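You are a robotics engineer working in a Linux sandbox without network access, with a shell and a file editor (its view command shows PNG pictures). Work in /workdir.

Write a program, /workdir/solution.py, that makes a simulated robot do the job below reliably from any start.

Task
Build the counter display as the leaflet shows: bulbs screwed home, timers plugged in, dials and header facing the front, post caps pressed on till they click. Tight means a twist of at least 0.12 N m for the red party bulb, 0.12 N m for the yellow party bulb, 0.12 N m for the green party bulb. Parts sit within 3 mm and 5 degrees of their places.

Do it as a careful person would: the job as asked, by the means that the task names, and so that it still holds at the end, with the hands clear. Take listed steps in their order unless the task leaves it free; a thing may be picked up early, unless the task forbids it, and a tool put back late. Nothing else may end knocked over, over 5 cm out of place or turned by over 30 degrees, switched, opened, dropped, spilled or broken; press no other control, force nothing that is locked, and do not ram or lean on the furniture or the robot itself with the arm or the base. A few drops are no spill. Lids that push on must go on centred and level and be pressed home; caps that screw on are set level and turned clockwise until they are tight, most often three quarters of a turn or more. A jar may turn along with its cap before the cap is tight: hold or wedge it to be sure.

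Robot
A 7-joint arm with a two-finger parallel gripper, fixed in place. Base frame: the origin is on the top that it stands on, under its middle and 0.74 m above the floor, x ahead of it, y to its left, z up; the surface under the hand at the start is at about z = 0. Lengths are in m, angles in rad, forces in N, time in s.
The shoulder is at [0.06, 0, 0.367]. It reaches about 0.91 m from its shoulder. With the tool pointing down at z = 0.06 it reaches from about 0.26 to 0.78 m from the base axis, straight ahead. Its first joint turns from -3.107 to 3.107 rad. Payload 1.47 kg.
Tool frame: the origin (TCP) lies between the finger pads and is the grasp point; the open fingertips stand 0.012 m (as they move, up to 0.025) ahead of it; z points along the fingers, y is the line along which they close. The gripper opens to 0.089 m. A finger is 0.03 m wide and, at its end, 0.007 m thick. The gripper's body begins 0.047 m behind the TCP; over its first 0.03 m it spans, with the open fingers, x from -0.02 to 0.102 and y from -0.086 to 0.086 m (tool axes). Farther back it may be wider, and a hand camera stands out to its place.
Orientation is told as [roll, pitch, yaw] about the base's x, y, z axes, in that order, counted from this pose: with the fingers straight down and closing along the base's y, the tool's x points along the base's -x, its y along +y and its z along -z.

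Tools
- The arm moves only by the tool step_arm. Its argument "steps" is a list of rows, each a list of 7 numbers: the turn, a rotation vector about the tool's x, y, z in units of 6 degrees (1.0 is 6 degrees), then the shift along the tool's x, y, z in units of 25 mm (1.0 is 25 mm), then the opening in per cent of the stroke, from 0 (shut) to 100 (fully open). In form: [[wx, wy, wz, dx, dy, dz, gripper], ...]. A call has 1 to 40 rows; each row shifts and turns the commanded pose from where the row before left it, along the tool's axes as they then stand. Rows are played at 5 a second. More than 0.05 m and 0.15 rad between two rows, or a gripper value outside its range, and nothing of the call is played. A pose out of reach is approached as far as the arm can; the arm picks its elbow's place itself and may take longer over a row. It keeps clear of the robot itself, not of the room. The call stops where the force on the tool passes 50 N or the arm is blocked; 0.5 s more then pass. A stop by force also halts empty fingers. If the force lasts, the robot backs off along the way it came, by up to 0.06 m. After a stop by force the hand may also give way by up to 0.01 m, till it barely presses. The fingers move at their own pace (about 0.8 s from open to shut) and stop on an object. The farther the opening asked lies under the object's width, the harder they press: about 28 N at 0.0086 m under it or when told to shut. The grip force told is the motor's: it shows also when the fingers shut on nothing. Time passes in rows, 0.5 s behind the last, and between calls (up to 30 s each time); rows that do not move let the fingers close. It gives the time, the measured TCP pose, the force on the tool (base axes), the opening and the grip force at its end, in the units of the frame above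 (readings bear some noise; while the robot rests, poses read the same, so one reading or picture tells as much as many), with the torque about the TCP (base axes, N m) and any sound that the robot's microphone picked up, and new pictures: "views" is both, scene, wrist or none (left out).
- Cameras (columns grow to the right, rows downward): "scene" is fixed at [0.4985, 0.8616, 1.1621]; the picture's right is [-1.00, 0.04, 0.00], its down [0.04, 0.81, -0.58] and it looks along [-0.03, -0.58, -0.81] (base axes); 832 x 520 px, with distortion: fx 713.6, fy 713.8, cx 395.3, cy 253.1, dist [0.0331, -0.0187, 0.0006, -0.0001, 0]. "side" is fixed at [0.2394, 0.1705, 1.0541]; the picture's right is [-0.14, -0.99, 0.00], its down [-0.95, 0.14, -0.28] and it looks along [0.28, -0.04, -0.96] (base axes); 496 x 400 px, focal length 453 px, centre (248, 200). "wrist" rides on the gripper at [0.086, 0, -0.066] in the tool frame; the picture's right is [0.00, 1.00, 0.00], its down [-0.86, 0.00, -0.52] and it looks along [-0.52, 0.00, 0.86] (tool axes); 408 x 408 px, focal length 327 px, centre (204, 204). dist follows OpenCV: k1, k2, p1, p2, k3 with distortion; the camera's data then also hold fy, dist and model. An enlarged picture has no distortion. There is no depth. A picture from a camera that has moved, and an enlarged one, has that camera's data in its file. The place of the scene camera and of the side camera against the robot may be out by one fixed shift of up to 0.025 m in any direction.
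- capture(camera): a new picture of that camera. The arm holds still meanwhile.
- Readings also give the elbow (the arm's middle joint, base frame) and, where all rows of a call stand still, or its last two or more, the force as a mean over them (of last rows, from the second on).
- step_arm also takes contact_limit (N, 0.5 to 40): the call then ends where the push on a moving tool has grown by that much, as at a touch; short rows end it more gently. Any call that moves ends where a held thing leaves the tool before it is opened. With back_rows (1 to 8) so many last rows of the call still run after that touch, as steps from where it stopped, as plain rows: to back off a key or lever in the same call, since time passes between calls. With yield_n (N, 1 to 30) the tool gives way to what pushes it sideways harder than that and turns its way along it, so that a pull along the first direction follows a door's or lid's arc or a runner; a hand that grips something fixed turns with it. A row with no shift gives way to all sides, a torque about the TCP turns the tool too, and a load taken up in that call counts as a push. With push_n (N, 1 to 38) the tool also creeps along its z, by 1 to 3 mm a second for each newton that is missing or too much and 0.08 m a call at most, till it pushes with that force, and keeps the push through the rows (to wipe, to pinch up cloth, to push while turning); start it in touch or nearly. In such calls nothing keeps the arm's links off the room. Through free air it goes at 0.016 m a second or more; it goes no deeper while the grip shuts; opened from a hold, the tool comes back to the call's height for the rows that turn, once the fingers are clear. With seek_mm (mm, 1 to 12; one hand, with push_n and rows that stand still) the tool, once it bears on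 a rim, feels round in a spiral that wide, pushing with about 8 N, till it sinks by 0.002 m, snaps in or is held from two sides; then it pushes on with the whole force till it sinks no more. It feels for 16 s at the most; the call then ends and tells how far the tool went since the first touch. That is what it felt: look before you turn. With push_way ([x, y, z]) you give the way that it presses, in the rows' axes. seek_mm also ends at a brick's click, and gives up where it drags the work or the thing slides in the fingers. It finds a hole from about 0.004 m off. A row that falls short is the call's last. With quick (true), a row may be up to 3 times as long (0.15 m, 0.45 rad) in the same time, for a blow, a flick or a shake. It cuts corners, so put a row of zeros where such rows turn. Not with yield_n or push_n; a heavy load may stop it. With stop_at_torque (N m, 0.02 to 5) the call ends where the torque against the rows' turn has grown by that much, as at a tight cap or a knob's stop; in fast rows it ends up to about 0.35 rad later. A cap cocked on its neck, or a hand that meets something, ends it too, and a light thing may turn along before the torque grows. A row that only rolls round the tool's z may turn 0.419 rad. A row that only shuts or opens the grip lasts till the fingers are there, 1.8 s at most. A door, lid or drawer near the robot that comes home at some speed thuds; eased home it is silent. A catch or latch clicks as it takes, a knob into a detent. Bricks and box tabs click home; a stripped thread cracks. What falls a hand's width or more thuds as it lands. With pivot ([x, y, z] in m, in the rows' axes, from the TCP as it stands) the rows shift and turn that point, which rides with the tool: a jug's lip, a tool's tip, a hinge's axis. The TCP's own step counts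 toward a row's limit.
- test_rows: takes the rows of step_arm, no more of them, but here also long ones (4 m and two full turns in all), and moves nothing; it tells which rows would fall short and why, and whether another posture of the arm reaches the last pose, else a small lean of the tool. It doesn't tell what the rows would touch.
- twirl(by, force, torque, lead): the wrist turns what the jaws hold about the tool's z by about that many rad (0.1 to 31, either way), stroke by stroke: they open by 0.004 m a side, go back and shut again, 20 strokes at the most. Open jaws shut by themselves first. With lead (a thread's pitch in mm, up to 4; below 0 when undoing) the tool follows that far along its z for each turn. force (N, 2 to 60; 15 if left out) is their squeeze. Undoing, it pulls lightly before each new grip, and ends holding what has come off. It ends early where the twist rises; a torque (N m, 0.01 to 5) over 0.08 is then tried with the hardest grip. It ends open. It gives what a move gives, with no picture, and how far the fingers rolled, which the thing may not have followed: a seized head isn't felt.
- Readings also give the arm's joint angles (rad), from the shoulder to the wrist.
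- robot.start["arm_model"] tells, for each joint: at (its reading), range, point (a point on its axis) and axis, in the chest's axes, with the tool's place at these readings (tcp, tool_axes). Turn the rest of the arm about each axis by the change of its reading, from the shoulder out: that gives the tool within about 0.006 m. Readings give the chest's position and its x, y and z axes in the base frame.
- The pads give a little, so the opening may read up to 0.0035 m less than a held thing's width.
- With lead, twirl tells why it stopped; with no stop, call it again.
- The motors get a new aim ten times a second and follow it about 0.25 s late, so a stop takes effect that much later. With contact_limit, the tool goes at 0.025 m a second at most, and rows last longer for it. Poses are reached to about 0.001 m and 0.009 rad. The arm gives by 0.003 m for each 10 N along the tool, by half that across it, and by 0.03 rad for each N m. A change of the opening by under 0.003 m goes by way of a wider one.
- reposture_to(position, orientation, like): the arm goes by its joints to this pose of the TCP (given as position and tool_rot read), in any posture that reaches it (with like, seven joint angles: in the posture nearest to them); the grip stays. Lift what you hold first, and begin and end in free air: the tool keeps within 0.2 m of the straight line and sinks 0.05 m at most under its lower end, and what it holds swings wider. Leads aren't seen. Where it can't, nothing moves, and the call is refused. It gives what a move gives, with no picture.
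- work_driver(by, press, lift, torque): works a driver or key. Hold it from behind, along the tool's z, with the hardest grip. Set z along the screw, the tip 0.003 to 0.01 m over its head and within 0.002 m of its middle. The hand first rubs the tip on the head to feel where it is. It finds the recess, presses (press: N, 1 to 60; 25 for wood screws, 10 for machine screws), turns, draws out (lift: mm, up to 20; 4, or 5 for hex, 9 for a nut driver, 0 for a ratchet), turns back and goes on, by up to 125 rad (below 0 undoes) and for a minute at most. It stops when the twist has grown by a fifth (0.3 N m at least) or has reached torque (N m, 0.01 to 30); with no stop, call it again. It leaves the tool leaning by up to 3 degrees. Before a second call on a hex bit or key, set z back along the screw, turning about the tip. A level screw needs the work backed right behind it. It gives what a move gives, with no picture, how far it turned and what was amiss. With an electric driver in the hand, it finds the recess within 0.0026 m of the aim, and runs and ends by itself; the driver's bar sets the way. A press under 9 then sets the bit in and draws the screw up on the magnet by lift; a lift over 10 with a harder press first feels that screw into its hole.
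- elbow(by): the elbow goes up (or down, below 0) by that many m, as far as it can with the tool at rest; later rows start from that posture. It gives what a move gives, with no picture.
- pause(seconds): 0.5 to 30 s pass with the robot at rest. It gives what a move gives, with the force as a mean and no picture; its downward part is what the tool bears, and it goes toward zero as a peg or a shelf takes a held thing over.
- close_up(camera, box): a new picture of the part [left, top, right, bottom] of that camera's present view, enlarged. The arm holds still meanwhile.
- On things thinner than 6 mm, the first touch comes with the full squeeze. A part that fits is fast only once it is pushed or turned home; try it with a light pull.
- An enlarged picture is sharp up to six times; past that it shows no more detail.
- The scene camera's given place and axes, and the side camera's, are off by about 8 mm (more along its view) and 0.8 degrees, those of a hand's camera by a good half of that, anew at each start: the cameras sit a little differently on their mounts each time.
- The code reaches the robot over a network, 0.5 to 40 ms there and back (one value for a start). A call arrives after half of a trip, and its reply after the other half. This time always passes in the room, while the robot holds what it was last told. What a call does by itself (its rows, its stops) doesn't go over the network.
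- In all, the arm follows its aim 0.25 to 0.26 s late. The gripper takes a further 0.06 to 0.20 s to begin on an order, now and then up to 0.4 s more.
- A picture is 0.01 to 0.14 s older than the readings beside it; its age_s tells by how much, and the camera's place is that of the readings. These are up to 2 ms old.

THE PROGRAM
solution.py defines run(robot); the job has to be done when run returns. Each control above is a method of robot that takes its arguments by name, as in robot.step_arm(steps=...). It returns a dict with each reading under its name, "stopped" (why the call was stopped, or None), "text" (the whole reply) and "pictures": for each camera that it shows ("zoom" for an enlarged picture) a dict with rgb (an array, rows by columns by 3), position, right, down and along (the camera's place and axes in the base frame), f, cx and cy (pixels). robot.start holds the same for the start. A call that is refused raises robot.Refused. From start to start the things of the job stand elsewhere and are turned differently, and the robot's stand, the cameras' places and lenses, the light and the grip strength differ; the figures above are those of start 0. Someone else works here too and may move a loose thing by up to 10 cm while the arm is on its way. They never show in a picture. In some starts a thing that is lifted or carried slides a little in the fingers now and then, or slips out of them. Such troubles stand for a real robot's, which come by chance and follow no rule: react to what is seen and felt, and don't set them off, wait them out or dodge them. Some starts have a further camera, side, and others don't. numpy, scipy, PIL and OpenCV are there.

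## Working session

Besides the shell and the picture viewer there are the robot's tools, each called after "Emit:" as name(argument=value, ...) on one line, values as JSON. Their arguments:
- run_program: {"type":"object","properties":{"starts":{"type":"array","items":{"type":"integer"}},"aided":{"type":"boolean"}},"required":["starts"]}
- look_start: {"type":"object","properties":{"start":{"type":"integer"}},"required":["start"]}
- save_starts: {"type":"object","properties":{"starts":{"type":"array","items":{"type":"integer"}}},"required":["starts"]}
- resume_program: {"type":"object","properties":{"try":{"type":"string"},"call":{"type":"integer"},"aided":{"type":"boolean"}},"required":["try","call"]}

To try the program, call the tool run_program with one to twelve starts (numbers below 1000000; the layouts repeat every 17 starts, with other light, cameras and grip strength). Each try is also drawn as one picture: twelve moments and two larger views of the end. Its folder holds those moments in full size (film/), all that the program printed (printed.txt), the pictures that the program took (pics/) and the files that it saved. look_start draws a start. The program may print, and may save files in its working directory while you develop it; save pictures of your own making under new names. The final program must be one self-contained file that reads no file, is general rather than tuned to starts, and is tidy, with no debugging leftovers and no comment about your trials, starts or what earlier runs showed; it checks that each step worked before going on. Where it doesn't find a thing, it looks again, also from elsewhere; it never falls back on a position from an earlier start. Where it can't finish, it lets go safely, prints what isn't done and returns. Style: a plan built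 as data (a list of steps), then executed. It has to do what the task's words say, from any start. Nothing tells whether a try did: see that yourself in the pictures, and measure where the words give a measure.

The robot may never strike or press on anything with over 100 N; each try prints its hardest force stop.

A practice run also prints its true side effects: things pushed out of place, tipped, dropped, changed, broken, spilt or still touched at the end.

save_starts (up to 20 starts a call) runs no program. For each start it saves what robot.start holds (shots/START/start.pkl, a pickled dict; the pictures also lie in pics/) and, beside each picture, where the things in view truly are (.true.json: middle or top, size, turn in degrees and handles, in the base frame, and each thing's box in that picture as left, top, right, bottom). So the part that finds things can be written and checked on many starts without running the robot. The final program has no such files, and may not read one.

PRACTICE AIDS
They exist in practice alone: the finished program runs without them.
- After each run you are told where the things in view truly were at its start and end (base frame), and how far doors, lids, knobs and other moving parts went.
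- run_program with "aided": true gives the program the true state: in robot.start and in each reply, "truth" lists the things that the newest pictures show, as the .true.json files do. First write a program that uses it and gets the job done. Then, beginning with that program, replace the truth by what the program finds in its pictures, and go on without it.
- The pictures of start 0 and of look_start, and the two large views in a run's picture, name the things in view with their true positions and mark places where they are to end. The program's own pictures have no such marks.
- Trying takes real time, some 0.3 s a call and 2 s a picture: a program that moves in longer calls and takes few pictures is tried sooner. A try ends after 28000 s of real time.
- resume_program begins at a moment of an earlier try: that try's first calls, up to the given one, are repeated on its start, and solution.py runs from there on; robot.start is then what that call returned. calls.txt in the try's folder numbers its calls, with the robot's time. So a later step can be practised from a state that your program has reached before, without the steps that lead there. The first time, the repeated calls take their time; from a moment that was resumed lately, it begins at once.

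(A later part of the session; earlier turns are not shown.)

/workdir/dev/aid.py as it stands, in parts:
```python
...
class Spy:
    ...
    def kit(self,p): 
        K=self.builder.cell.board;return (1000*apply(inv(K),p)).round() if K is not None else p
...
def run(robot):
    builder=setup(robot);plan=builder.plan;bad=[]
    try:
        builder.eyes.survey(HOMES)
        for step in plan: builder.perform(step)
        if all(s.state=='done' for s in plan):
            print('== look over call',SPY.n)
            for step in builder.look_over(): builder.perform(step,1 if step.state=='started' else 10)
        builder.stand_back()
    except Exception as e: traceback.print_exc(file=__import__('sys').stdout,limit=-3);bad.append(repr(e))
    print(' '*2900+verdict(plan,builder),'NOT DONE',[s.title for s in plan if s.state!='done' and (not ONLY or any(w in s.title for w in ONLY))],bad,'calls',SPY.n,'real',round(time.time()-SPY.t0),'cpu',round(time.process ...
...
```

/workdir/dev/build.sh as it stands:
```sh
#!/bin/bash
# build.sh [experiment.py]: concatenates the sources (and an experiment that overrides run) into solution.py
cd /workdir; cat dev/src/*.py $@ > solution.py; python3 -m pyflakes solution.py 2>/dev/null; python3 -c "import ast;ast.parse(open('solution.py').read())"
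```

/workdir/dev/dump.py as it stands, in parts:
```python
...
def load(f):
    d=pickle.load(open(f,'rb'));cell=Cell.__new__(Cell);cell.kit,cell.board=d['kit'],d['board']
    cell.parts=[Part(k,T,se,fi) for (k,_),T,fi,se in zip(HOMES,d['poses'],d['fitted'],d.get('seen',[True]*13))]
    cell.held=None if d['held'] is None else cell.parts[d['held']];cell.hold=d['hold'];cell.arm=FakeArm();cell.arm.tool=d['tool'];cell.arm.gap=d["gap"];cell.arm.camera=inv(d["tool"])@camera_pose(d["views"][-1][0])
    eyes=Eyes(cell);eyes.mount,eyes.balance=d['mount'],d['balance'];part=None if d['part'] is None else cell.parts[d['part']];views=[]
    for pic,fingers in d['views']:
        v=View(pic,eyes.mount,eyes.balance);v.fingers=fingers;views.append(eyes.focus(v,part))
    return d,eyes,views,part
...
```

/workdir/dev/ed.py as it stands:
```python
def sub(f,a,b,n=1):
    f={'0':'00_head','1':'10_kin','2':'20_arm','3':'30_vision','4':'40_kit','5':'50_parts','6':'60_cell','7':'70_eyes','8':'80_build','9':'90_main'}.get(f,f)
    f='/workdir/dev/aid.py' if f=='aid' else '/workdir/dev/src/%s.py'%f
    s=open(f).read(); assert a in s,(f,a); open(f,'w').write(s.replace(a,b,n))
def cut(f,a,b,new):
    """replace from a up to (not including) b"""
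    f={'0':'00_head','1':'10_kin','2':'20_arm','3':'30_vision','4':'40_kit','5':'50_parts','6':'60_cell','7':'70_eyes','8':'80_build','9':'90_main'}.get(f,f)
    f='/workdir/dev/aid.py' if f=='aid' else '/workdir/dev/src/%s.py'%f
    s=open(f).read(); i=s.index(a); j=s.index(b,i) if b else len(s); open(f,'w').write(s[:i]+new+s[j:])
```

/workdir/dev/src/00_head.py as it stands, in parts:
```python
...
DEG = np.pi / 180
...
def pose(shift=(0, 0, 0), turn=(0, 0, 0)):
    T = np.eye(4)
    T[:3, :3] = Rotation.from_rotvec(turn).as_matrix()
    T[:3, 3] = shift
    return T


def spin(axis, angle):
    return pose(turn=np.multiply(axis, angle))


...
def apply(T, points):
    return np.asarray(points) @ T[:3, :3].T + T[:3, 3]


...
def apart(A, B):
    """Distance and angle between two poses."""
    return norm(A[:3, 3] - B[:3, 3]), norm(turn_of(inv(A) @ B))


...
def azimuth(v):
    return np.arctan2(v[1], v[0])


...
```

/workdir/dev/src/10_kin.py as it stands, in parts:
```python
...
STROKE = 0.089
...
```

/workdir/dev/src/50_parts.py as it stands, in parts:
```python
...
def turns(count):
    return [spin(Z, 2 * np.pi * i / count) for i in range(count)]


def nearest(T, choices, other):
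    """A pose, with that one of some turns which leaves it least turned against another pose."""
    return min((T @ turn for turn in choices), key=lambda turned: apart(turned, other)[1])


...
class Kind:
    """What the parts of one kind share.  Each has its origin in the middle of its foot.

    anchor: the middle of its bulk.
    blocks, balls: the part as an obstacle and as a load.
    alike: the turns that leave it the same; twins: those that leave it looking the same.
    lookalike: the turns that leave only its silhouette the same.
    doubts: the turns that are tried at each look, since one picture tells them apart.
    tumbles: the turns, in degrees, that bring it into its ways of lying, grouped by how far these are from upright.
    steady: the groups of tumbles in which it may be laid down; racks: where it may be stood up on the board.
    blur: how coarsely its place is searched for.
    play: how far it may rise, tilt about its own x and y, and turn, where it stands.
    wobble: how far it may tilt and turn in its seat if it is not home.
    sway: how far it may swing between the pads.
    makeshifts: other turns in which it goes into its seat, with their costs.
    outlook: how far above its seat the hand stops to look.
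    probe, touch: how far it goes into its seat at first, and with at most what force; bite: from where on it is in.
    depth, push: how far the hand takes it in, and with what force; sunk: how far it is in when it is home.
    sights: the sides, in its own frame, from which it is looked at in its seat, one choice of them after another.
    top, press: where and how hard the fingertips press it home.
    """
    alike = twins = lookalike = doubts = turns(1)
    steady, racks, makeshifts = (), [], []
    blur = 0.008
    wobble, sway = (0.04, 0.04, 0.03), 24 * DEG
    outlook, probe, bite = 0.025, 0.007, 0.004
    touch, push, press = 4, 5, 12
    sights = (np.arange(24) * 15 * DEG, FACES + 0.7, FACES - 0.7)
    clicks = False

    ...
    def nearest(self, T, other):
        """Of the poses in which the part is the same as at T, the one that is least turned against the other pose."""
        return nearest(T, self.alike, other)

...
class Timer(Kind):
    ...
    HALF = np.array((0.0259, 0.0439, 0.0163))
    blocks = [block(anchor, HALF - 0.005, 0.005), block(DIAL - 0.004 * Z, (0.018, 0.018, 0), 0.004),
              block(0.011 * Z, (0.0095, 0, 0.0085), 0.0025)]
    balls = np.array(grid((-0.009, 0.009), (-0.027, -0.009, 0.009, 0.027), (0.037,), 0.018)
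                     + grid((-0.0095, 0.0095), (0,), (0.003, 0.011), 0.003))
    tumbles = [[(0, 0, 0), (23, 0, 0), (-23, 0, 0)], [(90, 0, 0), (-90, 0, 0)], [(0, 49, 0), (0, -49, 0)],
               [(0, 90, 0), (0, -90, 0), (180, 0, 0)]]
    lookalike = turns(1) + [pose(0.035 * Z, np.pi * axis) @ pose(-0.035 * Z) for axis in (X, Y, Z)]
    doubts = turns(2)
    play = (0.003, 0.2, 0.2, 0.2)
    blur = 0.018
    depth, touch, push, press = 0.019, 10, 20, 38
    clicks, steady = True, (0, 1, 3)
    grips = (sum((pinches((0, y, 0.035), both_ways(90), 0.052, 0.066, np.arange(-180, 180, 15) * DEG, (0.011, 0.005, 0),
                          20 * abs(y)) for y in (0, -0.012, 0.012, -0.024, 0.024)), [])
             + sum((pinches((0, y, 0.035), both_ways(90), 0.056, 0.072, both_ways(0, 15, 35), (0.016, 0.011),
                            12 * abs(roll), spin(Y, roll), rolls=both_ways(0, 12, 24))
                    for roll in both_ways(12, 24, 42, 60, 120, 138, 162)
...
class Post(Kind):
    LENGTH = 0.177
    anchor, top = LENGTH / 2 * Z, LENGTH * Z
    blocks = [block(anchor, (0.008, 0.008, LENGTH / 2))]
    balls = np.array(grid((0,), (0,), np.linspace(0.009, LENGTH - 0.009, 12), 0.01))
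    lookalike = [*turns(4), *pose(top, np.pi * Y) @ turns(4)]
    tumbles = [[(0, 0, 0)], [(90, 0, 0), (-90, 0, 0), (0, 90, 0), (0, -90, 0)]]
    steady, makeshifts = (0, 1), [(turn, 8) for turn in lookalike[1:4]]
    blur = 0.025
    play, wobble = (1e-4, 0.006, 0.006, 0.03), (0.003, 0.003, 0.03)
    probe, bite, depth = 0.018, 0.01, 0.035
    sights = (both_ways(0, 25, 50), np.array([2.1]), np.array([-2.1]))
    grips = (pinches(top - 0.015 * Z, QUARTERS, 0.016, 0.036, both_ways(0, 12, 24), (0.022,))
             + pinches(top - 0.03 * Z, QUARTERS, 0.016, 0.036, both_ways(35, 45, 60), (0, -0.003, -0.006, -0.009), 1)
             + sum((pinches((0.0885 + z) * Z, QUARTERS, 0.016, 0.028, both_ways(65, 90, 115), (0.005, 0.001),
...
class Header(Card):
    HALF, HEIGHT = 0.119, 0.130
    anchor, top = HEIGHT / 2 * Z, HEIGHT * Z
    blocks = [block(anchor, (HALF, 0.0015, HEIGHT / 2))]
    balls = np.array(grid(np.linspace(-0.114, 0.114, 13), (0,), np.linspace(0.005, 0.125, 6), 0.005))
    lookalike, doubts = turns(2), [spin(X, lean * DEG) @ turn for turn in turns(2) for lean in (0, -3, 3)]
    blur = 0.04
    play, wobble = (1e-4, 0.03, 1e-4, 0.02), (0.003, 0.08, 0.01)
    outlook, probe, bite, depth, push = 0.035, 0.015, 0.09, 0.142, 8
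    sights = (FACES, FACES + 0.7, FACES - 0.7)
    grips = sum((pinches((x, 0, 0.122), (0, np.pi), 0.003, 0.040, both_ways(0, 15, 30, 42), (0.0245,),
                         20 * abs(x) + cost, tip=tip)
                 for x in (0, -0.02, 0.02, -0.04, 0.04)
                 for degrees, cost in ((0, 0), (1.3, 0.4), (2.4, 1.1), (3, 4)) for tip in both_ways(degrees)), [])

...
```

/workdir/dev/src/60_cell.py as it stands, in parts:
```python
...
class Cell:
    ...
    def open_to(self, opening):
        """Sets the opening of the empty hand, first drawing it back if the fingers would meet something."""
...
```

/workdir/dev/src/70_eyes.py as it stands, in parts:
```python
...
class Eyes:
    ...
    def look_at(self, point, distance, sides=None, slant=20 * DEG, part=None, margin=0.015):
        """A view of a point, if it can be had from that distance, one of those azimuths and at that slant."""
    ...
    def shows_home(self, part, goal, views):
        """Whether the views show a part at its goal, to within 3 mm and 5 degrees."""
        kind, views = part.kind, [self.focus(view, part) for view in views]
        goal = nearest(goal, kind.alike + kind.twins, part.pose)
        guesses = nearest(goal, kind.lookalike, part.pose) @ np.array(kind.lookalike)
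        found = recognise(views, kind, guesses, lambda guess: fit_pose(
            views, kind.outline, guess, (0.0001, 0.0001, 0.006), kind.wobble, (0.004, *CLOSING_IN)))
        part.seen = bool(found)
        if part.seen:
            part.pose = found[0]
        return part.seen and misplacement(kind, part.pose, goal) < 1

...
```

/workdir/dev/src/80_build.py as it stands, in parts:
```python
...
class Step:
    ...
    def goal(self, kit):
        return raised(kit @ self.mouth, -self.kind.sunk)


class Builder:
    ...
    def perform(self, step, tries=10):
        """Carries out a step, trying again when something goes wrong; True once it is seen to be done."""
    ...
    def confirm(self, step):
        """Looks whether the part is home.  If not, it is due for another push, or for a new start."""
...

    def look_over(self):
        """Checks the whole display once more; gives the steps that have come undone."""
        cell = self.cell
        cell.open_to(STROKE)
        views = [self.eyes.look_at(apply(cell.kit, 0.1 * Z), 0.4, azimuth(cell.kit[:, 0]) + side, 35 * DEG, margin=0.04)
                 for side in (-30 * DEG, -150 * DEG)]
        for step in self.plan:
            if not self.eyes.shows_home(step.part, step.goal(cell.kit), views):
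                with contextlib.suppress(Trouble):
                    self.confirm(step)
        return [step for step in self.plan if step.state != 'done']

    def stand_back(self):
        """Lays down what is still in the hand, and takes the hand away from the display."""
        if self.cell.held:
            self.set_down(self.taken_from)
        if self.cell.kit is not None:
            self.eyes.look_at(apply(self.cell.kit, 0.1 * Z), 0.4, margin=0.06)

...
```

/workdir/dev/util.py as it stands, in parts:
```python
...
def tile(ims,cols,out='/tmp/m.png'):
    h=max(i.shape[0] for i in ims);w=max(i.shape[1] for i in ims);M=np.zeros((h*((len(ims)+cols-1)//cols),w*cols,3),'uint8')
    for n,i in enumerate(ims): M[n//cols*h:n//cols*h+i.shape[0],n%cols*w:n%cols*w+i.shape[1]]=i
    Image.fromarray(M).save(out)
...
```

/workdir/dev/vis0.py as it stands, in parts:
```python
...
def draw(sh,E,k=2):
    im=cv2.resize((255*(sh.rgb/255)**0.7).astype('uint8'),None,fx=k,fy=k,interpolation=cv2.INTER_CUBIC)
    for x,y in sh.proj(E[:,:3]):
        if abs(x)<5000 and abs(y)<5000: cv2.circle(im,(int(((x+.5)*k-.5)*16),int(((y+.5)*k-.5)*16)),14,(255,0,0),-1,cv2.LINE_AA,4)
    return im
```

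```bash
cd /workdir/dev && cat > /tmp/e1.py <<'EOF'
from ed import *
sub('7',"""        guesses = nearest(goal, kind.lookalike, part.pose) @ np.array(kind.lookalike)
""","""        guesses = [goal] if part.fitted else nearest(goal, kind.misfits, part.pose) @ np.array(kind.misfits)
""")
sub('7','''"""Whether the views show a part at its goal, to within 3 mm and 5 degrees."""''','''"""Whether the views show a part at its goal, to within 3 mm and 5 degrees.  Once fitted, it cannot turn."""''')
sub('5',"""    doubts: the turns that are tried at each look, since one picture tells them apart.
""","""    doubts: the turns that are tried at each look, since one picture tells them apart.
    misfits: the turns, right or wrong, that are looked for in its seat.
""")
sub('5',"alike = twins = lookalike = doubts = turns(1)","alike = twins = lookalike = doubts = misfits = turns(1)")
sub('5',"    doubts = turns(2)\n","    doubts = misfits = turns(2)\n")
sub('5',"    lookalike = [*turns(4), *pose(top, np.pi * Y) @ turns(4)]\n","    lookalike, misfits = [*turns(4), *pose(top, np.pi * Y) @ turns(4)], turns(4)\n")
sub('5',"    lookalike, doubts = turns(2), [spin(X, lean * DEG) @ turn for turn in turns(2) for lean in (0, -3, 3)]\n",
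"    lookalike = misfits = turns(2)\n    doubts = [spin(X, lean * DEG) @ turn for turn in turns(2) for lean in (0, -3, 3)]\n")
cut('8',"    def look_over(self):","    def stand_back",'''    def look_over(self):
        """Checks the whole display once more, and puts back what has left its seat.

        Nothing is taken out any more, since other parts may rest on it.
        """
        cell = self.cell
        cell.open_to(STROKE)
        views = [self.eyes.look_at(apply(cell.kit, 0.1 * Z), 0.4, azimuth(cell.kit[:, 0]) + side, 35 * DEG, margin=0.04)
                 for side in (-30 * DEG, -150 * DEG)]
        for step in [step for step in self.plan if not self.eyes.shows_home(step.part, step.goal(cell.kit), views)]:
            with contextlib.suppress(Trouble):
                self.confirm(step)
            if step.part.seen and norm(step.part.place - apply(step.goal(cell.kit), step.kind.anchor)) > 0.015:
                self.perform(step)

''')
sub('9',"""    for step in builder.look_over():
        builder.perform(step, 1 if step.state == 'started' else 10)
""","""    builder.look_over()
""")
sub('aid',"for step in builder.look_over(): builder.perform(step,1 if step.state=='started' else 10)","builder.look_over()")
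EOF
PYTHONPATH=. python3 /tmp/e1.py && cd .. && bash dev/build.sh && ls runs/042_start144 | head -50; grep -n "" runs/042_start144/printed.txt | sed -n 20,70p | cut -c1-220
```

```text
calls.txt
d0005_spot0.pkl
d0005_spot1.pkl
d0005_spot2.pkl
d0005_spot3.pkl
d0005_spot4.pkl
d0013_spot10.pkl
d0013_spot11.pkl
d0013_spot12.pkl
d0013_spot5.pkl
d0013_spot6.pkl
d0013_spot7.pkl
d0013_spot8.pkl
d0013_spot9.pkl
d0015_study0.pkl
d0019_study1.pkl
d0023_study3.pkl
d0028_study11.pkl
d0039_study11.pkl
d0048_study11.pkl
d0054_spot11.pkl
d0060_spot0.pkl
d0067_hold0.pkl
d0108_confirm0.pkl
d0114_spot1.pkl
d0117_spot1.pkl
d0119_study1.pkl
d0123_spot1.pkl
d0123_spot2.pkl
d0123_spot3.pkl
d0125_spot1.pkl
d0125_spot2.pkl
d0125_spot3.pkl
d0127_spot1.pkl
d0127_spot2.pkl
d0127_spot3.pkl
d0129_spot1.pkl
d0129_spot2.pkl
d0129_spot3.pkl
d0131_spot1.pkl
d0131_spot2.pkl
d0131_spot3.pkl
d0133_spot1.pkl
d0133_spot2.pkl
d0133_spot3.pkl
d0135_spot1.pkl
d0135_spot2.pkl
d0135_spot3.pkl
d0137_spot1.pkl
d0137_spot2.pkl
20: study 17 - 21 yellow party bulb True at [235.  -9.  35.] views 2 err [-0.6  0.7  0.2] yaw - tilt 0.0/0 sup 0.94 n 100 cpu 3
21: find 5 yellow party bulb True err [-0.6  0.7  0.2] yaw - tilt 0.0/0 cpu 3.1
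22: spot 5 dial timer False err [-8.1 -4.1  2. ] yaw -85 tilt 0.0/24 sup 0.24 n 24
23: study 21 - 25 dial timer True at [374.  15.  35.] views 2 err [-0.5 -0.1 -0.7] yaw 0 tilt 24.3/24 sup 0.89 n 178 cpu 3
24: find 5 dial timer True err [-0.5 -0.1 -0.7] yaw 0 tilt 24.3/24 cpu 3.2
25: spot 13 post cap False err [-0.8  0.6  0. ] yaw 0 tilt 0.0/0 sup 0.64 n 28
26: study 25 - 35 post cap False at [-300.  -37.   35.] views 3 err [-0.8  0.6  0. ] yaw 0 tilt 0.0/0 sup 0.62 n 85 cpu 6
27: study 35 - 45 post cap False at [-414.  -82.   35.] views 3 err [-0.8  0.6  0. ] yaw 0 tilt 0.0/0 sup 0.83 n 38 cpu 1
28: study 45 - 52 post cap False at [-114.  -86.   35.] views 3 err [-0.8  0.6  0. ] yaw 0 tilt 0.0/0 sup 0.75 n 33 cpu 4
29: find 13 post cap False err [-0.8  0.6  0. ] yaw 0 tilt 0.0/0 cpu 11.3
30: spot 54 post cap True err [-0.4  0.2  0. ] yaw 4 tilt 0.0/0 sup 0.93 n 41
31:== screw in the red bulb call 54 t=110
32: choose 56  lean 0 seat 0 roll 0 w 45 
33: spot 60 red party bulb True err [-0.4  0.8  0.3] yaw - tilt 0.5/0 sup 1.00 n 57
34: hold 67 foot shift [-1.2  0.3 -0.1] turn [ 0.1 -0.9  0. ] err [-1.   0.3  0.1] yaw - tilt 0.8/0 sup 0.65 n 93
35: sunk 71 11.5 of 11.5
36: stroke 78 twist 0.01 F [-1.7  2.   0.7] gap 44.3 q7 1.35 tcp [-72.2   4.5 104.5] [0.09]
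37: stroke 82 twist -0.04 F [-0.7 -2.4  0.6] gap 44.0 q7 1.36 tcp [-71.6   5.6 104. ] [0.088]
38: stroke 86 twist 0.03 F [-4.  -1.7 -0.1] gap 44.7 q7 1.35 tcp [-71.8   4.9 103.8] [0.087]
39: stroke 90 twist -0.03 F [-0.4 -3.   0.3] gap 43.8 q7 1.36 tcp [-71.9   5.1 103.7] [0.086]
40: stroke 94 twist 0.01 F [-0.4  0.5  0.9] gap 44.4 q7 1.37 tcp [-71.9   4.8 104.6] [0.084]
41: stroke 98 twist -0.04 F [-2.6  1.8 -0.2] gap 44.0 q7 1.35 tcp [-72.2   4.8 104.5] [0.083]
42:  ~stopped 102 step_arm stopped in row 7: the torque grew by the amount asked; the commanded pose is now the measured one
43: tight 102 twist -0.23 F [-2.   1.8  0.7] gap 44.4 q7 -0.62 tcp [-71.5   5.1 104.9] [0.083]
44:  ~stopped 103 step_arm stopped in row 3: the torque grew by the amount asked; the commanded pose is now the measured one
45: tight 103 twist -0.17 F [-0.9  0.7  0.8] gap 44.4 q7 -0.59 tcp [-71.5   5.1 104.9] [0.083]
46: confirm 108 True views 1 0.21 err [-0.4  0.2 -0. ] yaw - tilt 0.3/0 true off [ 0.2 -0.4  0.5] sup 0.72 n 47
47:== screw in the yellow bulb call 108 t=202
48: choose 110  lean 15 seat 15 roll 0 w 45 
49:  ~heard 113 step_arm thud
50:  ~moved 113 step_arm t=207 yellow party bulb [230.  -4.  48.] -> [262.  36.  45.] yaw 17.0 -26.0 tilt 145 tcp [220.   9. 127.]
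51: spot 114 yellow party bulb False err [-32.4 -38.2   3.2] yaw - tilt 0.0/143 sup 0.28 n 26
52: spot 114 yellow party bulb False err [-32.4 -38.2   3.2] yaw - tilt 0.0/143 sup 0.28 n 26
53: find 114 yellow party bulb False err [-32.4 -38.2   3.2] yaw - tilt 0.0/143 cpu 0.1
54:  ~moved 115 step_arm t=208 yellow party bulb [262.  35.  45.] -> [251.  13.  35.] yaw -26.0 -7.0 tilt 107 tcp [220.   9. 127.]
55: spot 117 yellow party bulb False err [-21.1 -16.9  13.2] yaw - tilt 0.0/107 sup 0.00 n 0
56: study 117 - 121 yellow party bulb True at [265.  31.  35.] views 2 err [-0.1  0.2  0.3] yaw - tilt 108.2/107 sup 0.82 n 146 cpu 3
57: find 117 yellow party bulb True err [-0.1  0.2  0.3] yaw - tilt 108.2/107 cpu 2.9
58: spot 123 yellow party bulb True err [-0.7  0.5  0.3] yaw - tilt 108.2/107 sup 0.84 n 87
59: spot 123 green party bulb True err [-0.9  0.8  0.2] yaw - tilt 0.0/0 sup 0.96 n 46
60: spot 123 dial timer True err [-0.2  0.4 -0.7] yaw 0 tilt 24.3/24 sup 0.94 n 96
61:screw in the yellow bulb: there is no way to take hold of it
62: spot 125 yellow party bulb True err [-0.5  0.1  0.3] yaw - tilt 108.2/107 sup 0.83 n 86
63: spot 125 green party bulb True err [-0.7  0.5  0.2] yaw - tilt 0.0/0 sup 0.96 n 46
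64: spot 125 dial timer True err [-0.1 -0.1 -0.8] yaw 0 tilt 24.3/24 sup 0.96 n 98
65:screw in the yellow bulb: there is no way to take hold of it
66: spot 127 yellow party bulb True err [-0.6  0.2  0.3] yaw - tilt 108.2/107 sup 0.77 n 79
67: spot 127 green party bulb True err [-0.8  0.6  0.2] yaw - tilt 0.0/0 sup 1.00 n 48
68: spot 127 dial timer True err [-0.1  0.  -0.8] yaw 0 tilt 24.3/24 sup 0.95 n 96
69:screw in the yellow bulb: there is no way to take hold of it
70: spot 129 yellow party bulb True err [-0.5  0.3  0.3] yaw - tilt 108.2/107 sup 0.83 n 85
```

```bash
cd /workdir && cat dev/src/10_kin.py dev/src/20_arm.py; cat dev/util.py; cat dev/brief.py
```

```text
# ---------------------------------------------------------------- the robot's body and what it must keep clear of

STROKE = 0.089
CAMERA_IN_TOOL = pose((0.0863, 0, -0.0668)) @ spin(Y, -31.12 * DEG) @ spin(Z, np.pi / 2)


def tip_reach(gap):
    """How far the fingertips stand ahead of the tool's origin at this opening."""
    return np.sqrt(0.055 ** 2 - (gap / 2 - 0.009) ** 2) - 0.030


def grid(xs, ys, zs, radius):
    return [(*centre, radius) for centre in itertools.product(xs, ys, zs)]


def finger_balls(gap):
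    """The pads, the ribs on their backs, the two pivots and the knuckle of either finger."""
    tip, half = tip_reach(gap), gap / 2
    knuckle = np.arcsin((half - 0.009) / 0.055) + 27 * DEG
    parts = (((-0.012, -0.004, 0.004, 0.012), half + 0.004, tip - np.arange(0.004, 0.04, 0.007), 0.004),
             ((-0.003, 0.003), half + 0.0105, tip - np.arange(0.012, 0.04, 0.007), 0.0035),
             ((-0.007, 0.007), half + 0.011, [tip - 0.046], 0.009),
             ((-0.004, 0.004), half + 0.025, [tip - 0.061], 0.011),
             ((-0.002, 0.002), 0.035 + 0.048 * np.sin(knuckle), [0.048 * np.cos(knuckle) - 0.091], 0.009),
             ((0,), 0.035 + 0.03 * np.sin(knuckle + 0.1), [0.03 * np.cos(knuckle + 0.1) - 0.091], 0.011))
    return np.array([ball for xs, out, zs, radius in parts for ball in grid(xs, (-out, out), zs, radius)])


PALM_BALLS = np.array(
    grid((-0.016, 0.0225), np.linspace(-0.044, 0.044, 9), (-0.052,), 0.006)
    + grid((0.004,), (-0.03, -0.01, 0.01, 0.03), (-0.074,), 0.027)
    + grid((0.002,), (-0.025, 0, 0.025), (-0.095, -0.122), 0.033)
    + grid((-0.040,), (-0.008, 0.008), (-0.085, -0.105), 0.019)
    + [(0.093, 0, -0.079, 0.022), (0.072, 0, -0.102, 0.010), (0.056, 0, -0.114, 0.010), (0, -0.05, -0.15, 0.014),
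       (0, 0, -0.160, 0.045), (0, 0, -0.200, 0.047), (0, 0, -0.247, 0.055)])


def hand_balls(gap):
    """The hand as balls (x, y, z, radius) in the tool frame."""
    return np.vstack([finger_balls(gap), PALM_BALLS])


def finger_blocks(gap):
    """The fingers as they hide things from the hand camera."""
    tip = tip_reach(gap)
    return [block((0, side * (gap / 2 + out), tip - back), half) for side in (-1, 1) for out, back, half in (
        (0.004, 0.020, (0.0165, 0.0045, 0.021)), (0.012, 0.040, (0.012, 0.009, 0.017)),
        (0.030, 0.070, (0.018, 0.026, 0.020)))]


def block(centre, half, rounding=0.0):
    """A box with rounded edges; `half` does not include the rounding."""
    return pose(centre), np.array(half, float), rounding


def moved(T, blocks):
    return [(T @ B, half, rounding) for B, half, rounding in blocks]


def top_of(blocks):
    return max(B[2, 3] + np.abs(B[2, :3]) @ half + rounding for B, half, rounding in blocks)


def distances(points, B, half, rounding):
    """How far points are outside a block."""
    x, y, z = np.moveaxis(np.abs((points - B[:3, 3]) @ B[:3, :3]) - half, -1, 0)
    outside = np.sqrt(np.maximum(x, 0) ** 2 + np.maximum(y, 0) ** 2 + np.maximum(z, 0) ** 2)
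    return outside + np.minimum(np.maximum(np.maximum(x, y), z), 0) - rounding


def clearance(centres, radii, blocks):
    """The least gap to the blocks for each of n sets of balls (n, k, 3)."""
    least = np.ones(len(centres))
    if len(centres):
        middles = centres.mean(0)
        spans = norm(centres - middles, axis=2).max(0) + radii
        bounds = [(distances(middles, *piece) - spans, piece) for piece in blocks]
        for bound, piece in sorted(bounds, key=lambda pair: pair[0].min()):
            near = bound < least.max()
            if near.any():
                least = np.minimum(least, (distances(centres[:, near], *piece) - radii[near]).min(1))
    return least


def carried(poses, balls):
    return balls[:, :3] @ poses[:, :3, :3].transpose(0, 2, 1) + poses[:, None, :3, 3]


TABLE = block((0, 0, -0.1), (2, 2, 0.1))
STAND = [block((0, 0.047, 0.085), (0.14, 0.173, 0.015)), block((-0.11, 0.175, 0.7), (0, 0, 0.6), 0.04),
         block((0.06, 0, 0.23), (0, 0, 0.13), 0.06)]


class Chain:
    """Kinematics of the arm, for many postures at a time."""

    def __init__(self, start):
        model, chest = start['arm_model'], np.array(start['chest position'])
        self.at = np.array(model['at'])
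        self.low, self.high = np.array(model['range']).T
        self.points = np.array(model['point']) + chest
        self.axes = unit(np.array(model['axis']))
        self.tool = np.eye(4)
        self.tool[:3, :3] = Rotation.from_matrix(np.array(model['tool_axes']).T).as_matrix()
        self.tool[:3, 3] = np.array(model['tcp']) + chest
        self.shoulder = self.points[1]

    def forward(self, q):
        """Tool poses, and a point on each joint's axis with its direction."""
        T = np.tile(np.eye(4), (len(q), 1, 1))
        points, axes = np.zeros((2, len(q), 7, 3))
        for i, (point, axis) in enumerate(zip(self.points, self.axes)):
            points[:, i] = T[:, :3, :3] @ point + T[:, :3, 3]
            axes[:, i] = T[:, :3, :3] @ axis
            K, angle = np.cross(np.eye(3), axis), (q[:, i] - self.at[i])[:, None, None]
            T[:, :3, :3] = T[:, :3, :3] @ (np.eye(3) + np.sin(angle) * K + (1 - np.cos(angle)) * (K @ K))
            T[:, :3, 3] = points[:, i] - T[:, :3, :3] @ point
        return T @ self.tool, points, axes

    def solve(self, goals, q=None):
        """Postures for the goal poses with the elbow up, or else near the given ones; and which were reached.

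        The elbow may be folded a little past its end: in a straight move the arm makes up for that by swinging it out.
        """
        fresh = q is None
        if fresh:
            q = np.tile((0, 0, 0, 2.0, 0, 1.1, 0), (len(goals), 1))
            wrists = goals[:, :3, 3] - 0.27 * goals[:, :3, 2] - self.shoulder
            q[:, 0] = np.arctan2(wrists[:, 1], wrists[:, 0])
            across = self.forward(q)[0][:, :3, :3].transpose(0, 2, 1) @ goals[:, :3, 0, None]
            q[:, 6] = np.arctan2(across[:, 1, 0], across[:, 0, 0])
        q = np.array(q, float)
        for step in range(30):
            easing = fresh and step < 15
            T, points, axes = self.forward(q)
            turn = Rotation.from_matrix(goals[:, :3, :3] @ T[:, :3, :3].transpose(0, 2, 1)).as_rotvec()
            error = np.hstack([goals[:, :3, 3] - T[:, :3, 3], 0.3 * turn])
            reached = norm(error, axis=1) < 1e-4
            if reached.all() and not easing:
                break
            J = np.concatenate([np.cross(axes, T[:, None, :3, 3] - points), 0.3 * axes], axis=2).transpose(0, 2, 1)
            wish = -easing * q * (0, 0, 0.3, 0, 0.1, 0, 0)
            rest = np.linalg.solve(J @ J.transpose(0, 2, 1) + 1e-4 * np.eye(6), error[..., None] - J @ wish[..., None])
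            change = wish + (J.transpose(0, 2, 1) @ rest)[..., 0]
            q += change / np.maximum(np.abs(change).max(1, keepdims=True) / 0.4, 1)
            q[:, :6] = np.clip(q[:, :6], self.low[:6], self.high[:6] + (0, 0, 0, 0.06, 0, 0))
            if fresh:
                q[:, 4] = np.clip(q[:, 4], -1.5, 1.5)
            if easing:
                q[:, 6] = wrap(q[:, 6])
        return q, reached & (np.abs(q[:, 6]) < self.high[6])

    def body(self, q, balls):
        """Centres and radii of the balls that stand for the forearm and for what the tool carries."""
        T, points, axes = self.forward(q)
        forearm = points[:, 5, None] - axes[:, 4, None] * np.arange(0, 0.31, 0.06)[:, None]
        centres = np.concatenate([forearm, points[:, 3, None], carried(T, balls)], axis=1)
        return centres, np.r_[np.full(7, 0.06), balls[:, 3]]

    def awkwardness(self, q):
        """Grows near the joints' ends, with the elbow or forearm turned out and with the arm or the wrist straight."""
        wrist = self.forward(q)[1][:, 5]
        span = norm(self.points[3] - self.shoulder) + norm(self.points[5] - self.points[3])
        stretch = np.maximum(norm(wrist - self.shoulder, axis=1) - span + 0.03, 0) / 0.03
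        folded = np.maximum(q[:, 3] - self.high[3] + 0.2, 0) / 0.2
        rolled = np.maximum(np.abs(q[:, 6]) - 0.8 * self.high[6], 0) / (0.2 * self.high[6])
        straight = np.maximum(0.25 - np.abs(q[:, 5]), 0) / 0.25
        twisted = 0.2 * q[:, 2] ** 2 + 0.1 * q[:, 4] ** 2
        return 2 * stretch ** 2 + folded ** 2 + 2 * rolled ** 2 + straight ** 2 + twisted


# ---------------------------------------------------------------- moving the arm

NO_LOAD = np.zeros((0, 4))


class Arm:
    """Drives the robot and keeps its latest readings."""

    def __init__(self, robot):
        self.robot = robot
        self.chain = Chain(robot.start)
        self.opening = STROKE
        self.load = NO_LOAD
        self.width = 0.0
        self.clicked = False
        self.camera, self.sightings = CAMERA_IN_TOOL, 0
        self.note(robot.start)

    def note(self, reply):
        turn = Rotation.from_euler('xyz', reply['tool_rot']).as_rotvec()
        self.tool = self.reading = pose(reply['position'], turn) @ DOWN
        self.q = np.array(reply['joint angles'])
        self.gap = reply['finger_gap']
        self.force = np.array(reply.get('mean force', reply['force']))
        self.torque = np.array(reply['ft_torque'])
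        self.stopped = reply['stopped']
        self.clicked |= any(sound in str(reply.get('heard')) for sound in ('snap', 'click'))
        if self.width and (self.gap < 0.55 * self.width or 'left the tool' in str(self.stopped)):
            raise Lost('the part has left the fingers')

    def balls(self):
        return np.vstack([hand_balls(max(self.gap, self.opening)), self.load])

    def rows(self, goals, pace=0.04, turn=0.13):
        """Rows that lead from the present pose through the goals, with at most `pace` and `turn` a row."""
        rows, here = [], self.tool
        for goal in goals:
            distance, angle = apart(here, goal)
            count, start = max(1, int(np.ceil(max(distance / pace, angle / turn)))), here
            for i in range(count):
                there = between(start, goal, (i + 1) / count)
                step, here = inv(here) @ there, there
                rows.append([*(turn_of(step) / (6 * DEG)).tolist(), *(step[:3, 3] / 0.025).tolist(), self.per_cent()])
        return rows

    def per_cent(self):
        return float(np.clip(100 * self.opening / STROKE, 0, 100))

    def still(self, count=1):
        return [[0, 0, 0, 0, 0, 0, self.per_cent()]] * count

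    def roll(self, angle, pace):
        """Rows that turn the hand about its own axis."""
        count = int(np.ceil(abs(angle) / pace))
        return [[0, 0, angle / count / (6 * DEG), 0, 0, 0, self.per_cent()]] * count

    def play(self, rows, **options):
        """Plays rows; True if they ran to their end."""
        for first in range(0, len(rows), 40):
            self.note(self.robot.step_arm(steps=rows[first:first + 40], **options))
            if self.stopped:
                return False
        return True

    def move(self, *goals, pace=0.04, turn=0.13, **options):
        return self.play(self.rows(goals, pace, turn), **options)

    def glide(self, *goals, pace=0.03):
        """A move through free air."""
        start = self.tool
        if not self.move(*goals, pace=pace):
            self.recoil(start)

    def recoil(self, start):
        """Gives up a move that was stopped, and goes a little way back towards its start."""
        reason = self.stopped
        self.move(between(self.tool, start, 0.03 / max(apart(self.tool, start)[0], 0.03)), pace=0.01, contact_limit=15)
        raise Trouble(f'the arm was stopped on its way: {reason}')

    def can_reach(self, goal):
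        text = self.robot.test_rows(steps=self.rows([goal], 4, 4))['text']
        return 'every row is in reach' in text or 'another posture of the arm reaches' in text

    def set_opening(self, opening):
        self.opening, self.width = opening, 0.0
        self.play(self.still())

    def picture(self, box=None):
        """A picture of the hand camera.

        The camera's place on the hand is averaged over all pictures; with it, each gives the tool's pose more exactly
        than the readings do.
        """
        if box is not None:
            return self.robot.close_up(camera='wrist', box=box)['pictures']['zoom']
        picture = self.robot.capture(camera='wrist')['pictures']['wrist']
        self.sightings += 1
        self.camera = between(self.camera, inv(self.reading) @ camera_pose(picture), 1 / self.sightings)
        self.tool = camera_pose(picture) @ inv(self.camera)
        return picture

    def reposture(self, q):
        """Goes to a posture by the joints; False if the robot refuses to."""
        start, goal = self.tool, self.chain.forward(q[None])[0][0]
        orientation = Rotation.from_matrix((goal @ DOWN)[:3, :3]).as_euler('xyz')
        try:
            self.note(self.robot.reposture_to(position=goal[:3, 3].tolist(), orientation=orientation.tolist(),
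                                              like=q.tolist()))
        except self.robot.Refused:
            return False
        if self.stopped:
            self.recoil(start)
        return True


def camera_pose(picture):
    axes = np.array([picture['right'], picture['down'], picture['along']]).T
    return pose(picture['position'], Rotation.from_matrix(axes).as_rotvec())


import sys,pickle,time,json,glob; sys.path.insert(0,'/workdir')
from solution import *
from PIL import Image
np.set_printoptions(suppress=True,precision=2,linewidth=170)
def draw(view,items,k=1,gamma=.7):
    im=cv2.resize((255*(view.rgb.clip(0,255)/255)**gamma).astype('uint8'),None,fx=k,fy=k,interpolation=cv2.INTER_CUBIC)
    for outline,T in items:
        E=outline(apply(inv(T),view.pose[:3,3]));P=apply(T,E[:,:3])
        for (x,y),v in zip(view.project(P),view.sees(P)):
            if abs(x)<5000 and abs(y)<5000: cv2.circle(im,(int(((x+.5)*k-.5)*16),int(((y+.5)*k-.5)*16)),14,(255,0,255) if v else (0,200,255),-1,cv2.LINE_AA,4)
    return im
def tile(ims,cols,out='/tmp/m.png'):
    h=max(i.shape[0] for i in ims);w=max(i.shape[1] for i in ims);M=np.zeros((h*((len(ims)+cols-1)//cols),w*cols,3),'uint8')
    for n,i in enumerate(ims): M[n//cols*h:n//cols*h+i.shape[0],n%cols*w:n%cols*w+i.shape[1]]=i
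    Image.fromarray(M).save(out)
LAYOUT={**{s:(.4428,.0809,-135) for s in(0,1,5,8,9,16)},**{s:(.4074,.0452,-135) for s in(6,10,11)},**{s:(.256,.12,-90) for s in(2,4)},**{s:(.256,.32,-90) for s in(3,12,13,15)},7:(.256,-.18,-90),14:(.256,.02,-90)}
def true_kit(s):
    x,y,a=LAYOUT[s%17];return pose((x,y,0),a*DEG*Z)
def draw_match(view,kind,T,size=400):
    seen=inv(view.pose)@T;P,found,N,good=match_edges(view,kind.outline,seen,.0005);at=view.pixels(apply(seen,P));miss=((at-found)*N).sum(1)
    k=4;im=draw(view,[],k)
    for p,g,m in zip(at,good,miss): cv2.circle(im,tuple(np.rint((p+.5)*k-.5).astype(int).tolist()),3,(0,255,0) if g and abs(m)<1 else (255,0,0) if not g else (0,80,255),-1)
    c=(at.max(0)+at.min(0))/2;h=np.ptp(at,axis=0).max()*.55+8;x,y=np.clip((c-h)*k,0,None).astype(int)
    return cv2.resize(im[y:y+int(2*h*k),x:x+int(2*h*k)],(size,size),interpolation=cv2.INTER_AREA)
"""compact view of a run's log: only what is out of the ordinary"""
import sys,re,glob,os
LIM=int(os.environ.get('LIM',3))
import numpy as np
def vec(l,key):
    m=re.search(key+r' \[([^\]]*)\]',l);return np.array(m.group(1).split(),float) if m else np.zeros(3)
for r in sys.argv[1:]:
  for d in sorted(glob.glob('/workdir/runs/%03d_start%s'%(int(r.split(':')[0]),(r+':*').split(':')[1]))):
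    print('#####',d);head=head0=None;CNT={};began=False;pend=[];streak=0
    for l in open(d+'/printed.txt'):
        l=re.sub(r' +',' ',l.rstrip());s=l.strip()
        if not s: continue
        if s.startswith('=='): head=head0=s;began=True;continue
        w=s.split()[0];show=True
        if w=='spot': show=(' False ' in s and began) or (' True ' in s and np.abs(vec(s,'err')).max()>(2 if began else 8))
        elif w=='hold': show=np.abs(vec(s,'err')).max()>1.5 or np.abs(vec(s,'shift')).max()>2.5 or np.abs(vec(s,'turn')).max()>3
        elif w=='confirm': show=' False ' in s or 'views 1' not in s or float(s.split()[5])>0.7 or np.abs(vec(s,'true off')).max()>1.5
        elif w=='choose': show='stopover' in s
        elif w=='stroke': show=np.abs(vec(s,'F')).max()>6
        elif w=='tight': show=False
        elif w in('find','study'): show=' False ' in s or np.abs(vec(s,'err')).max()>(7 if w=='find' else 2)
        elif w=='sunk': a=s.split();show=abs(float(a[2])-float(a[4]))>(5 if a[4]=='19.0' else 2)
        elif w=='plinth': show=np.abs(vec(s,'plinth')).max()>1.3
        elif w=='~heard': show='snap' not in s
        elif w=='align': show=float(s.split()[3])<0.85
        elif w=='touch': show=not(head and ('ticket' in head or 'header' in head) and abs((vec(s,'foot')-vec(s,'goal'))[2])<0.9 and 2.5<abs((vec(s,'foot')-vec(s,'goal'))[0])<10)
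        if 'torque grew' in s: show=False
        if w in('spot','find','study') and ' False ' in s:
            streak+=1;show=show and streak<6 and w!='find' and not(w=='spot' and streak>1)
        elif 'nowhere' not in s:
            if streak>5: print('   (%d failed looks)'%streak)
            streak=0
        if w=='~heard' and 'thud' in s: show=False
        l=l.replace('; the commanded pose is now the measured one','').replace(' step_arm','').replace(' price','').replace(' party','')
        if show:
            key=(head0,w if w[0]=='~' or w in('stroke','touch','spot','find','study','hold','confirm') else s);CNT[key]=CNT.get(key,0)+1;show=CNT[key]<=LIM
        if show:
            if head: print(head);head=None
            print(l[:175])
```

```bash
cd /workdir/dev && ls plan_test* && cat plan_test3.py 2>/dev/null | head -60; ls ../shots | head -30 | tr '\n' ' '
```

```text
plan_test.py
plan_test2.py
plan_test3.py
from plan_test import *
rng=np.random.default_rng(int(sys.argv[1]))
for n in map(int,sys.argv[2:]):
    b=make(n);plan=b.plan;print('layout',n)
    def travel(T): b.arm.tool=T
    def move(T,**k): b.arm.tool=T;return True
    b.cell.travel=travel;b.arm.move=move;b.cell.open_to=lambda o:0
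    for step in plan:
        parts=[p for p in b.cell.parts if p.kind is step.kind and not p.fitted]
        if step.kind in TICKETS.values() or step.kind is POST:
            p=parts[0];home=p.place*(1,1,0)
            for k in range(2):
                stage,rest=step.kind.rests[1+k]
                for _ in range(200):
                    p.pose=pose(home+(*(rng.uniform((-.1,-.06),(-.02,.06)) if step.kind is not POST else rng.uniform(-.05,.05,2)),BOARD_TOP),rng.uniform(0,7)*Z)@rest
                    if b.cell.level(p.place)==BOARD_TOP and room(p.pose[None],p.kind.balls,[k for k in b.cell.blocks(p) if k[0][2,3]>.005])[0]>.003: break
                out=[]
                keep=[q.pose for q in b.cell.parts]
                for _ in range(1):
                    step.part=p;t=time.time();at=(1000*apply(inv(b.cell.kit),p.place)[:2]).round();r=through(b,step)[0];out+=[at,*r]
                    if 'FAIL' not in r: break
                    out.append('%.0fs'%(time.time()-t))
                for q,T in zip(b.cell.parts,keep): q.pose=T
                print('  ',step.title[12:],*out,sep=' ; ')
        p=parts[0];p.pose=step.goal(b.cell.kit);p.fitted=True;step.state='done'
0 1 10 1000 1001 1002 102 11 119 12 123456 13 14 15 16 2 20 20004 21 234567 3 30 31 34 345678 35 36 37 38 39 
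```

```bash
cd /workdir/dev && export OMP_NUM_THREADS=1 && cat > /tmp/v.py <<'EOF'
from dump import *
d,eyes,views,part=load('/workdir/runs/042_start144/d0123_spot1.pkl')
d2,eyes2,views2,part2=load('/workdir/runs/042_start144/d0114_spot1.pkl')
tile([draw(views[0],[],2),draw(views2[0],[],2)],2)
EOF
PYTHONPATH=. python3 /tmp/v.py; sed -n 108,116p ../runs/042_start144/calls.txt | cut -c1-300
```

```text
108 202.3 s capture
109 202.7 s test_rows
110 202.7 s test_rows
111 203.9 s step_arm
112 206.1 s reposture_to
113 207.0 s step_arm
114 207.0 s capture
115 208.3 s step_arm
116 212.2 s reposture_toTraceback (most recent call last):
  File "/tmp/v.py", line 1, in <module>
    from dump import *
  File "/workdir/dev/dump.py", line 1, in <module>
    from util import *
  File "/workdir/dev/util.py", line 2, in <module>
    from solution import *
  File "/workdir/solution.py", line 10, in <module>
    import cv2
ModuleNotFoundError: No module named 'cv2'
```

View /tmp/m.png

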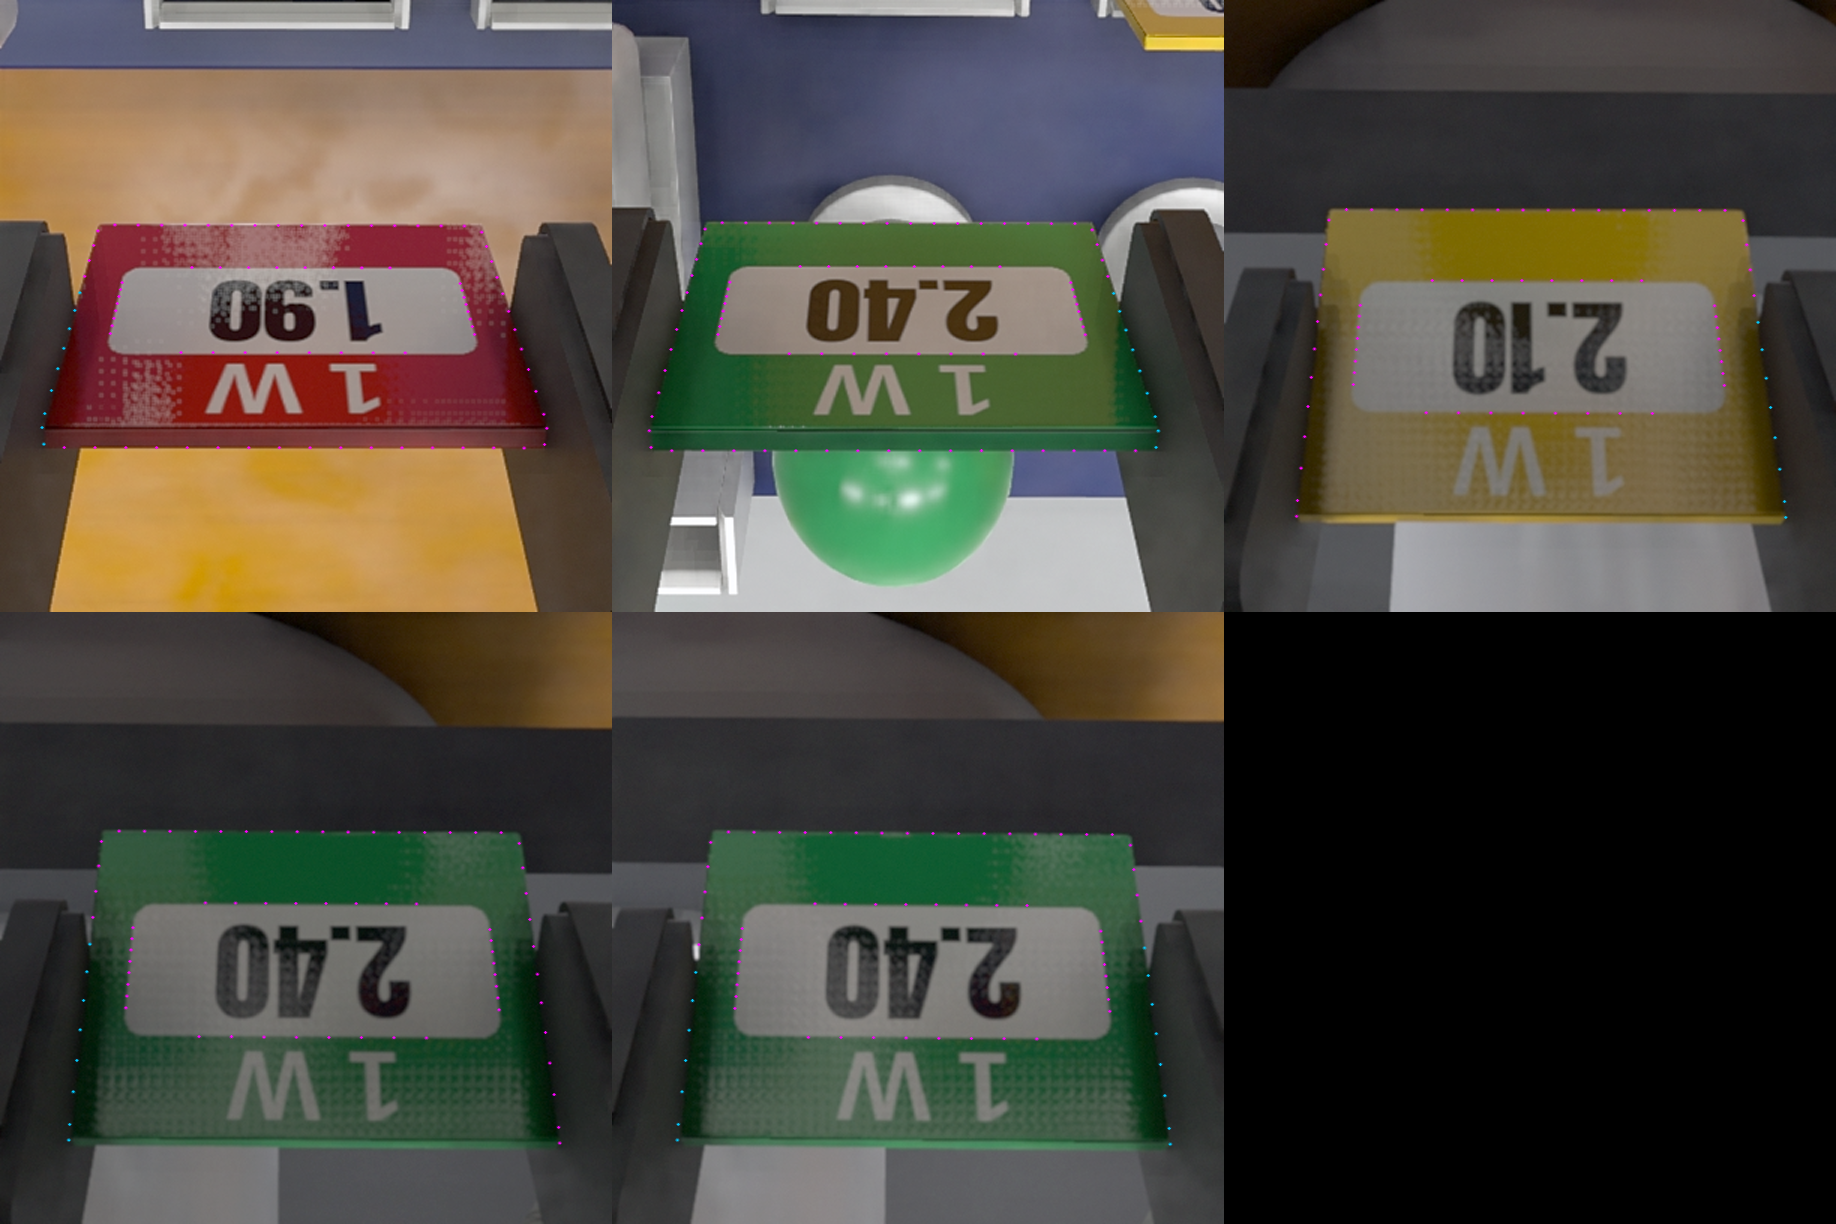

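```bash
cd /workdir/dev && export OMP_NUM_THREADS=1 && PYTHONPATH=.:$PYTHONPATH python3 /tmp/v.py; cat plan_test.py
```

```text
from util import *
class R:
    def __init__(s,n): s.start=pickle.load(open(f'/workdir/shots/{n}/start.pkl','rb'))
def make(n):
    b=Builder(R(n),make_plan());b.arm.can_reach=lambda T:True;b.eyes.lay_out(true_kit(n),HOMES)
    def no(*a): pass
    b.eyes.review=no;return b
def desc(b,r):
    p,g,s=r;return 'lean %d seat %d w%d d%.0f%s'%(round(tilt_of(g.on(p.pose)@DOWN)/DEG),round(tilt_of(g.tool@DOWN)/DEG),1000*g.width,g.cost*10,'' if s is None else ' STOP %s %s tilt %d'%(type(p.kind).__name__,(1000*apply(inv(b.cell.kit),s[:3,3])[:2]).round(),tilt_of(s)/DEG))
def through(b,step,part=None):
    out=[]
    for k in range(6):
        t=time.time()
        try: r=b.choose(step)
        except Trouble as e: out.append('FAIL');break
        out.append(desc(b,r)+' (%.0fs)'%(time.time()-t))
        if r[2] is None: break
        r[0].pose=r[2]
    else: out.append('LOOP')
    return out,r[0] if 'FAIL' not in out else None
if __name__=='__main__':
  for n in map(int,sys.argv[1:]):
    b=make(n);print('layout',n,end=': ')
    for step in b.plan:
        out,p=through(b,step);print(step.title.split()[-1],*out,end=' | ')
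        if p: p.pose=step.goal(b.cell.kit);p.fitted=True
        if step.finish=='screw_home':
            globe=apply(raised(step.goal(b.cell.kit),.006),step.kind.anchor);o=azimuth(globe-b.arm.chain.shoulder)
            T=np.array([hand_pose(globe,o+s) for s in (1.5,0,-1.5,-2)]);q,ok=b.arm.chain.solve(T)
            print('screw',ok.all(),'%.0f'%(1000*room(T,hand_balls(.056),b.cell.blocks(p)).min()),len(b.cell.exits(raised(T[0],.06),q[0],hand_balls(.056),b.cell.blocks())),end=' | ')
    print()
```

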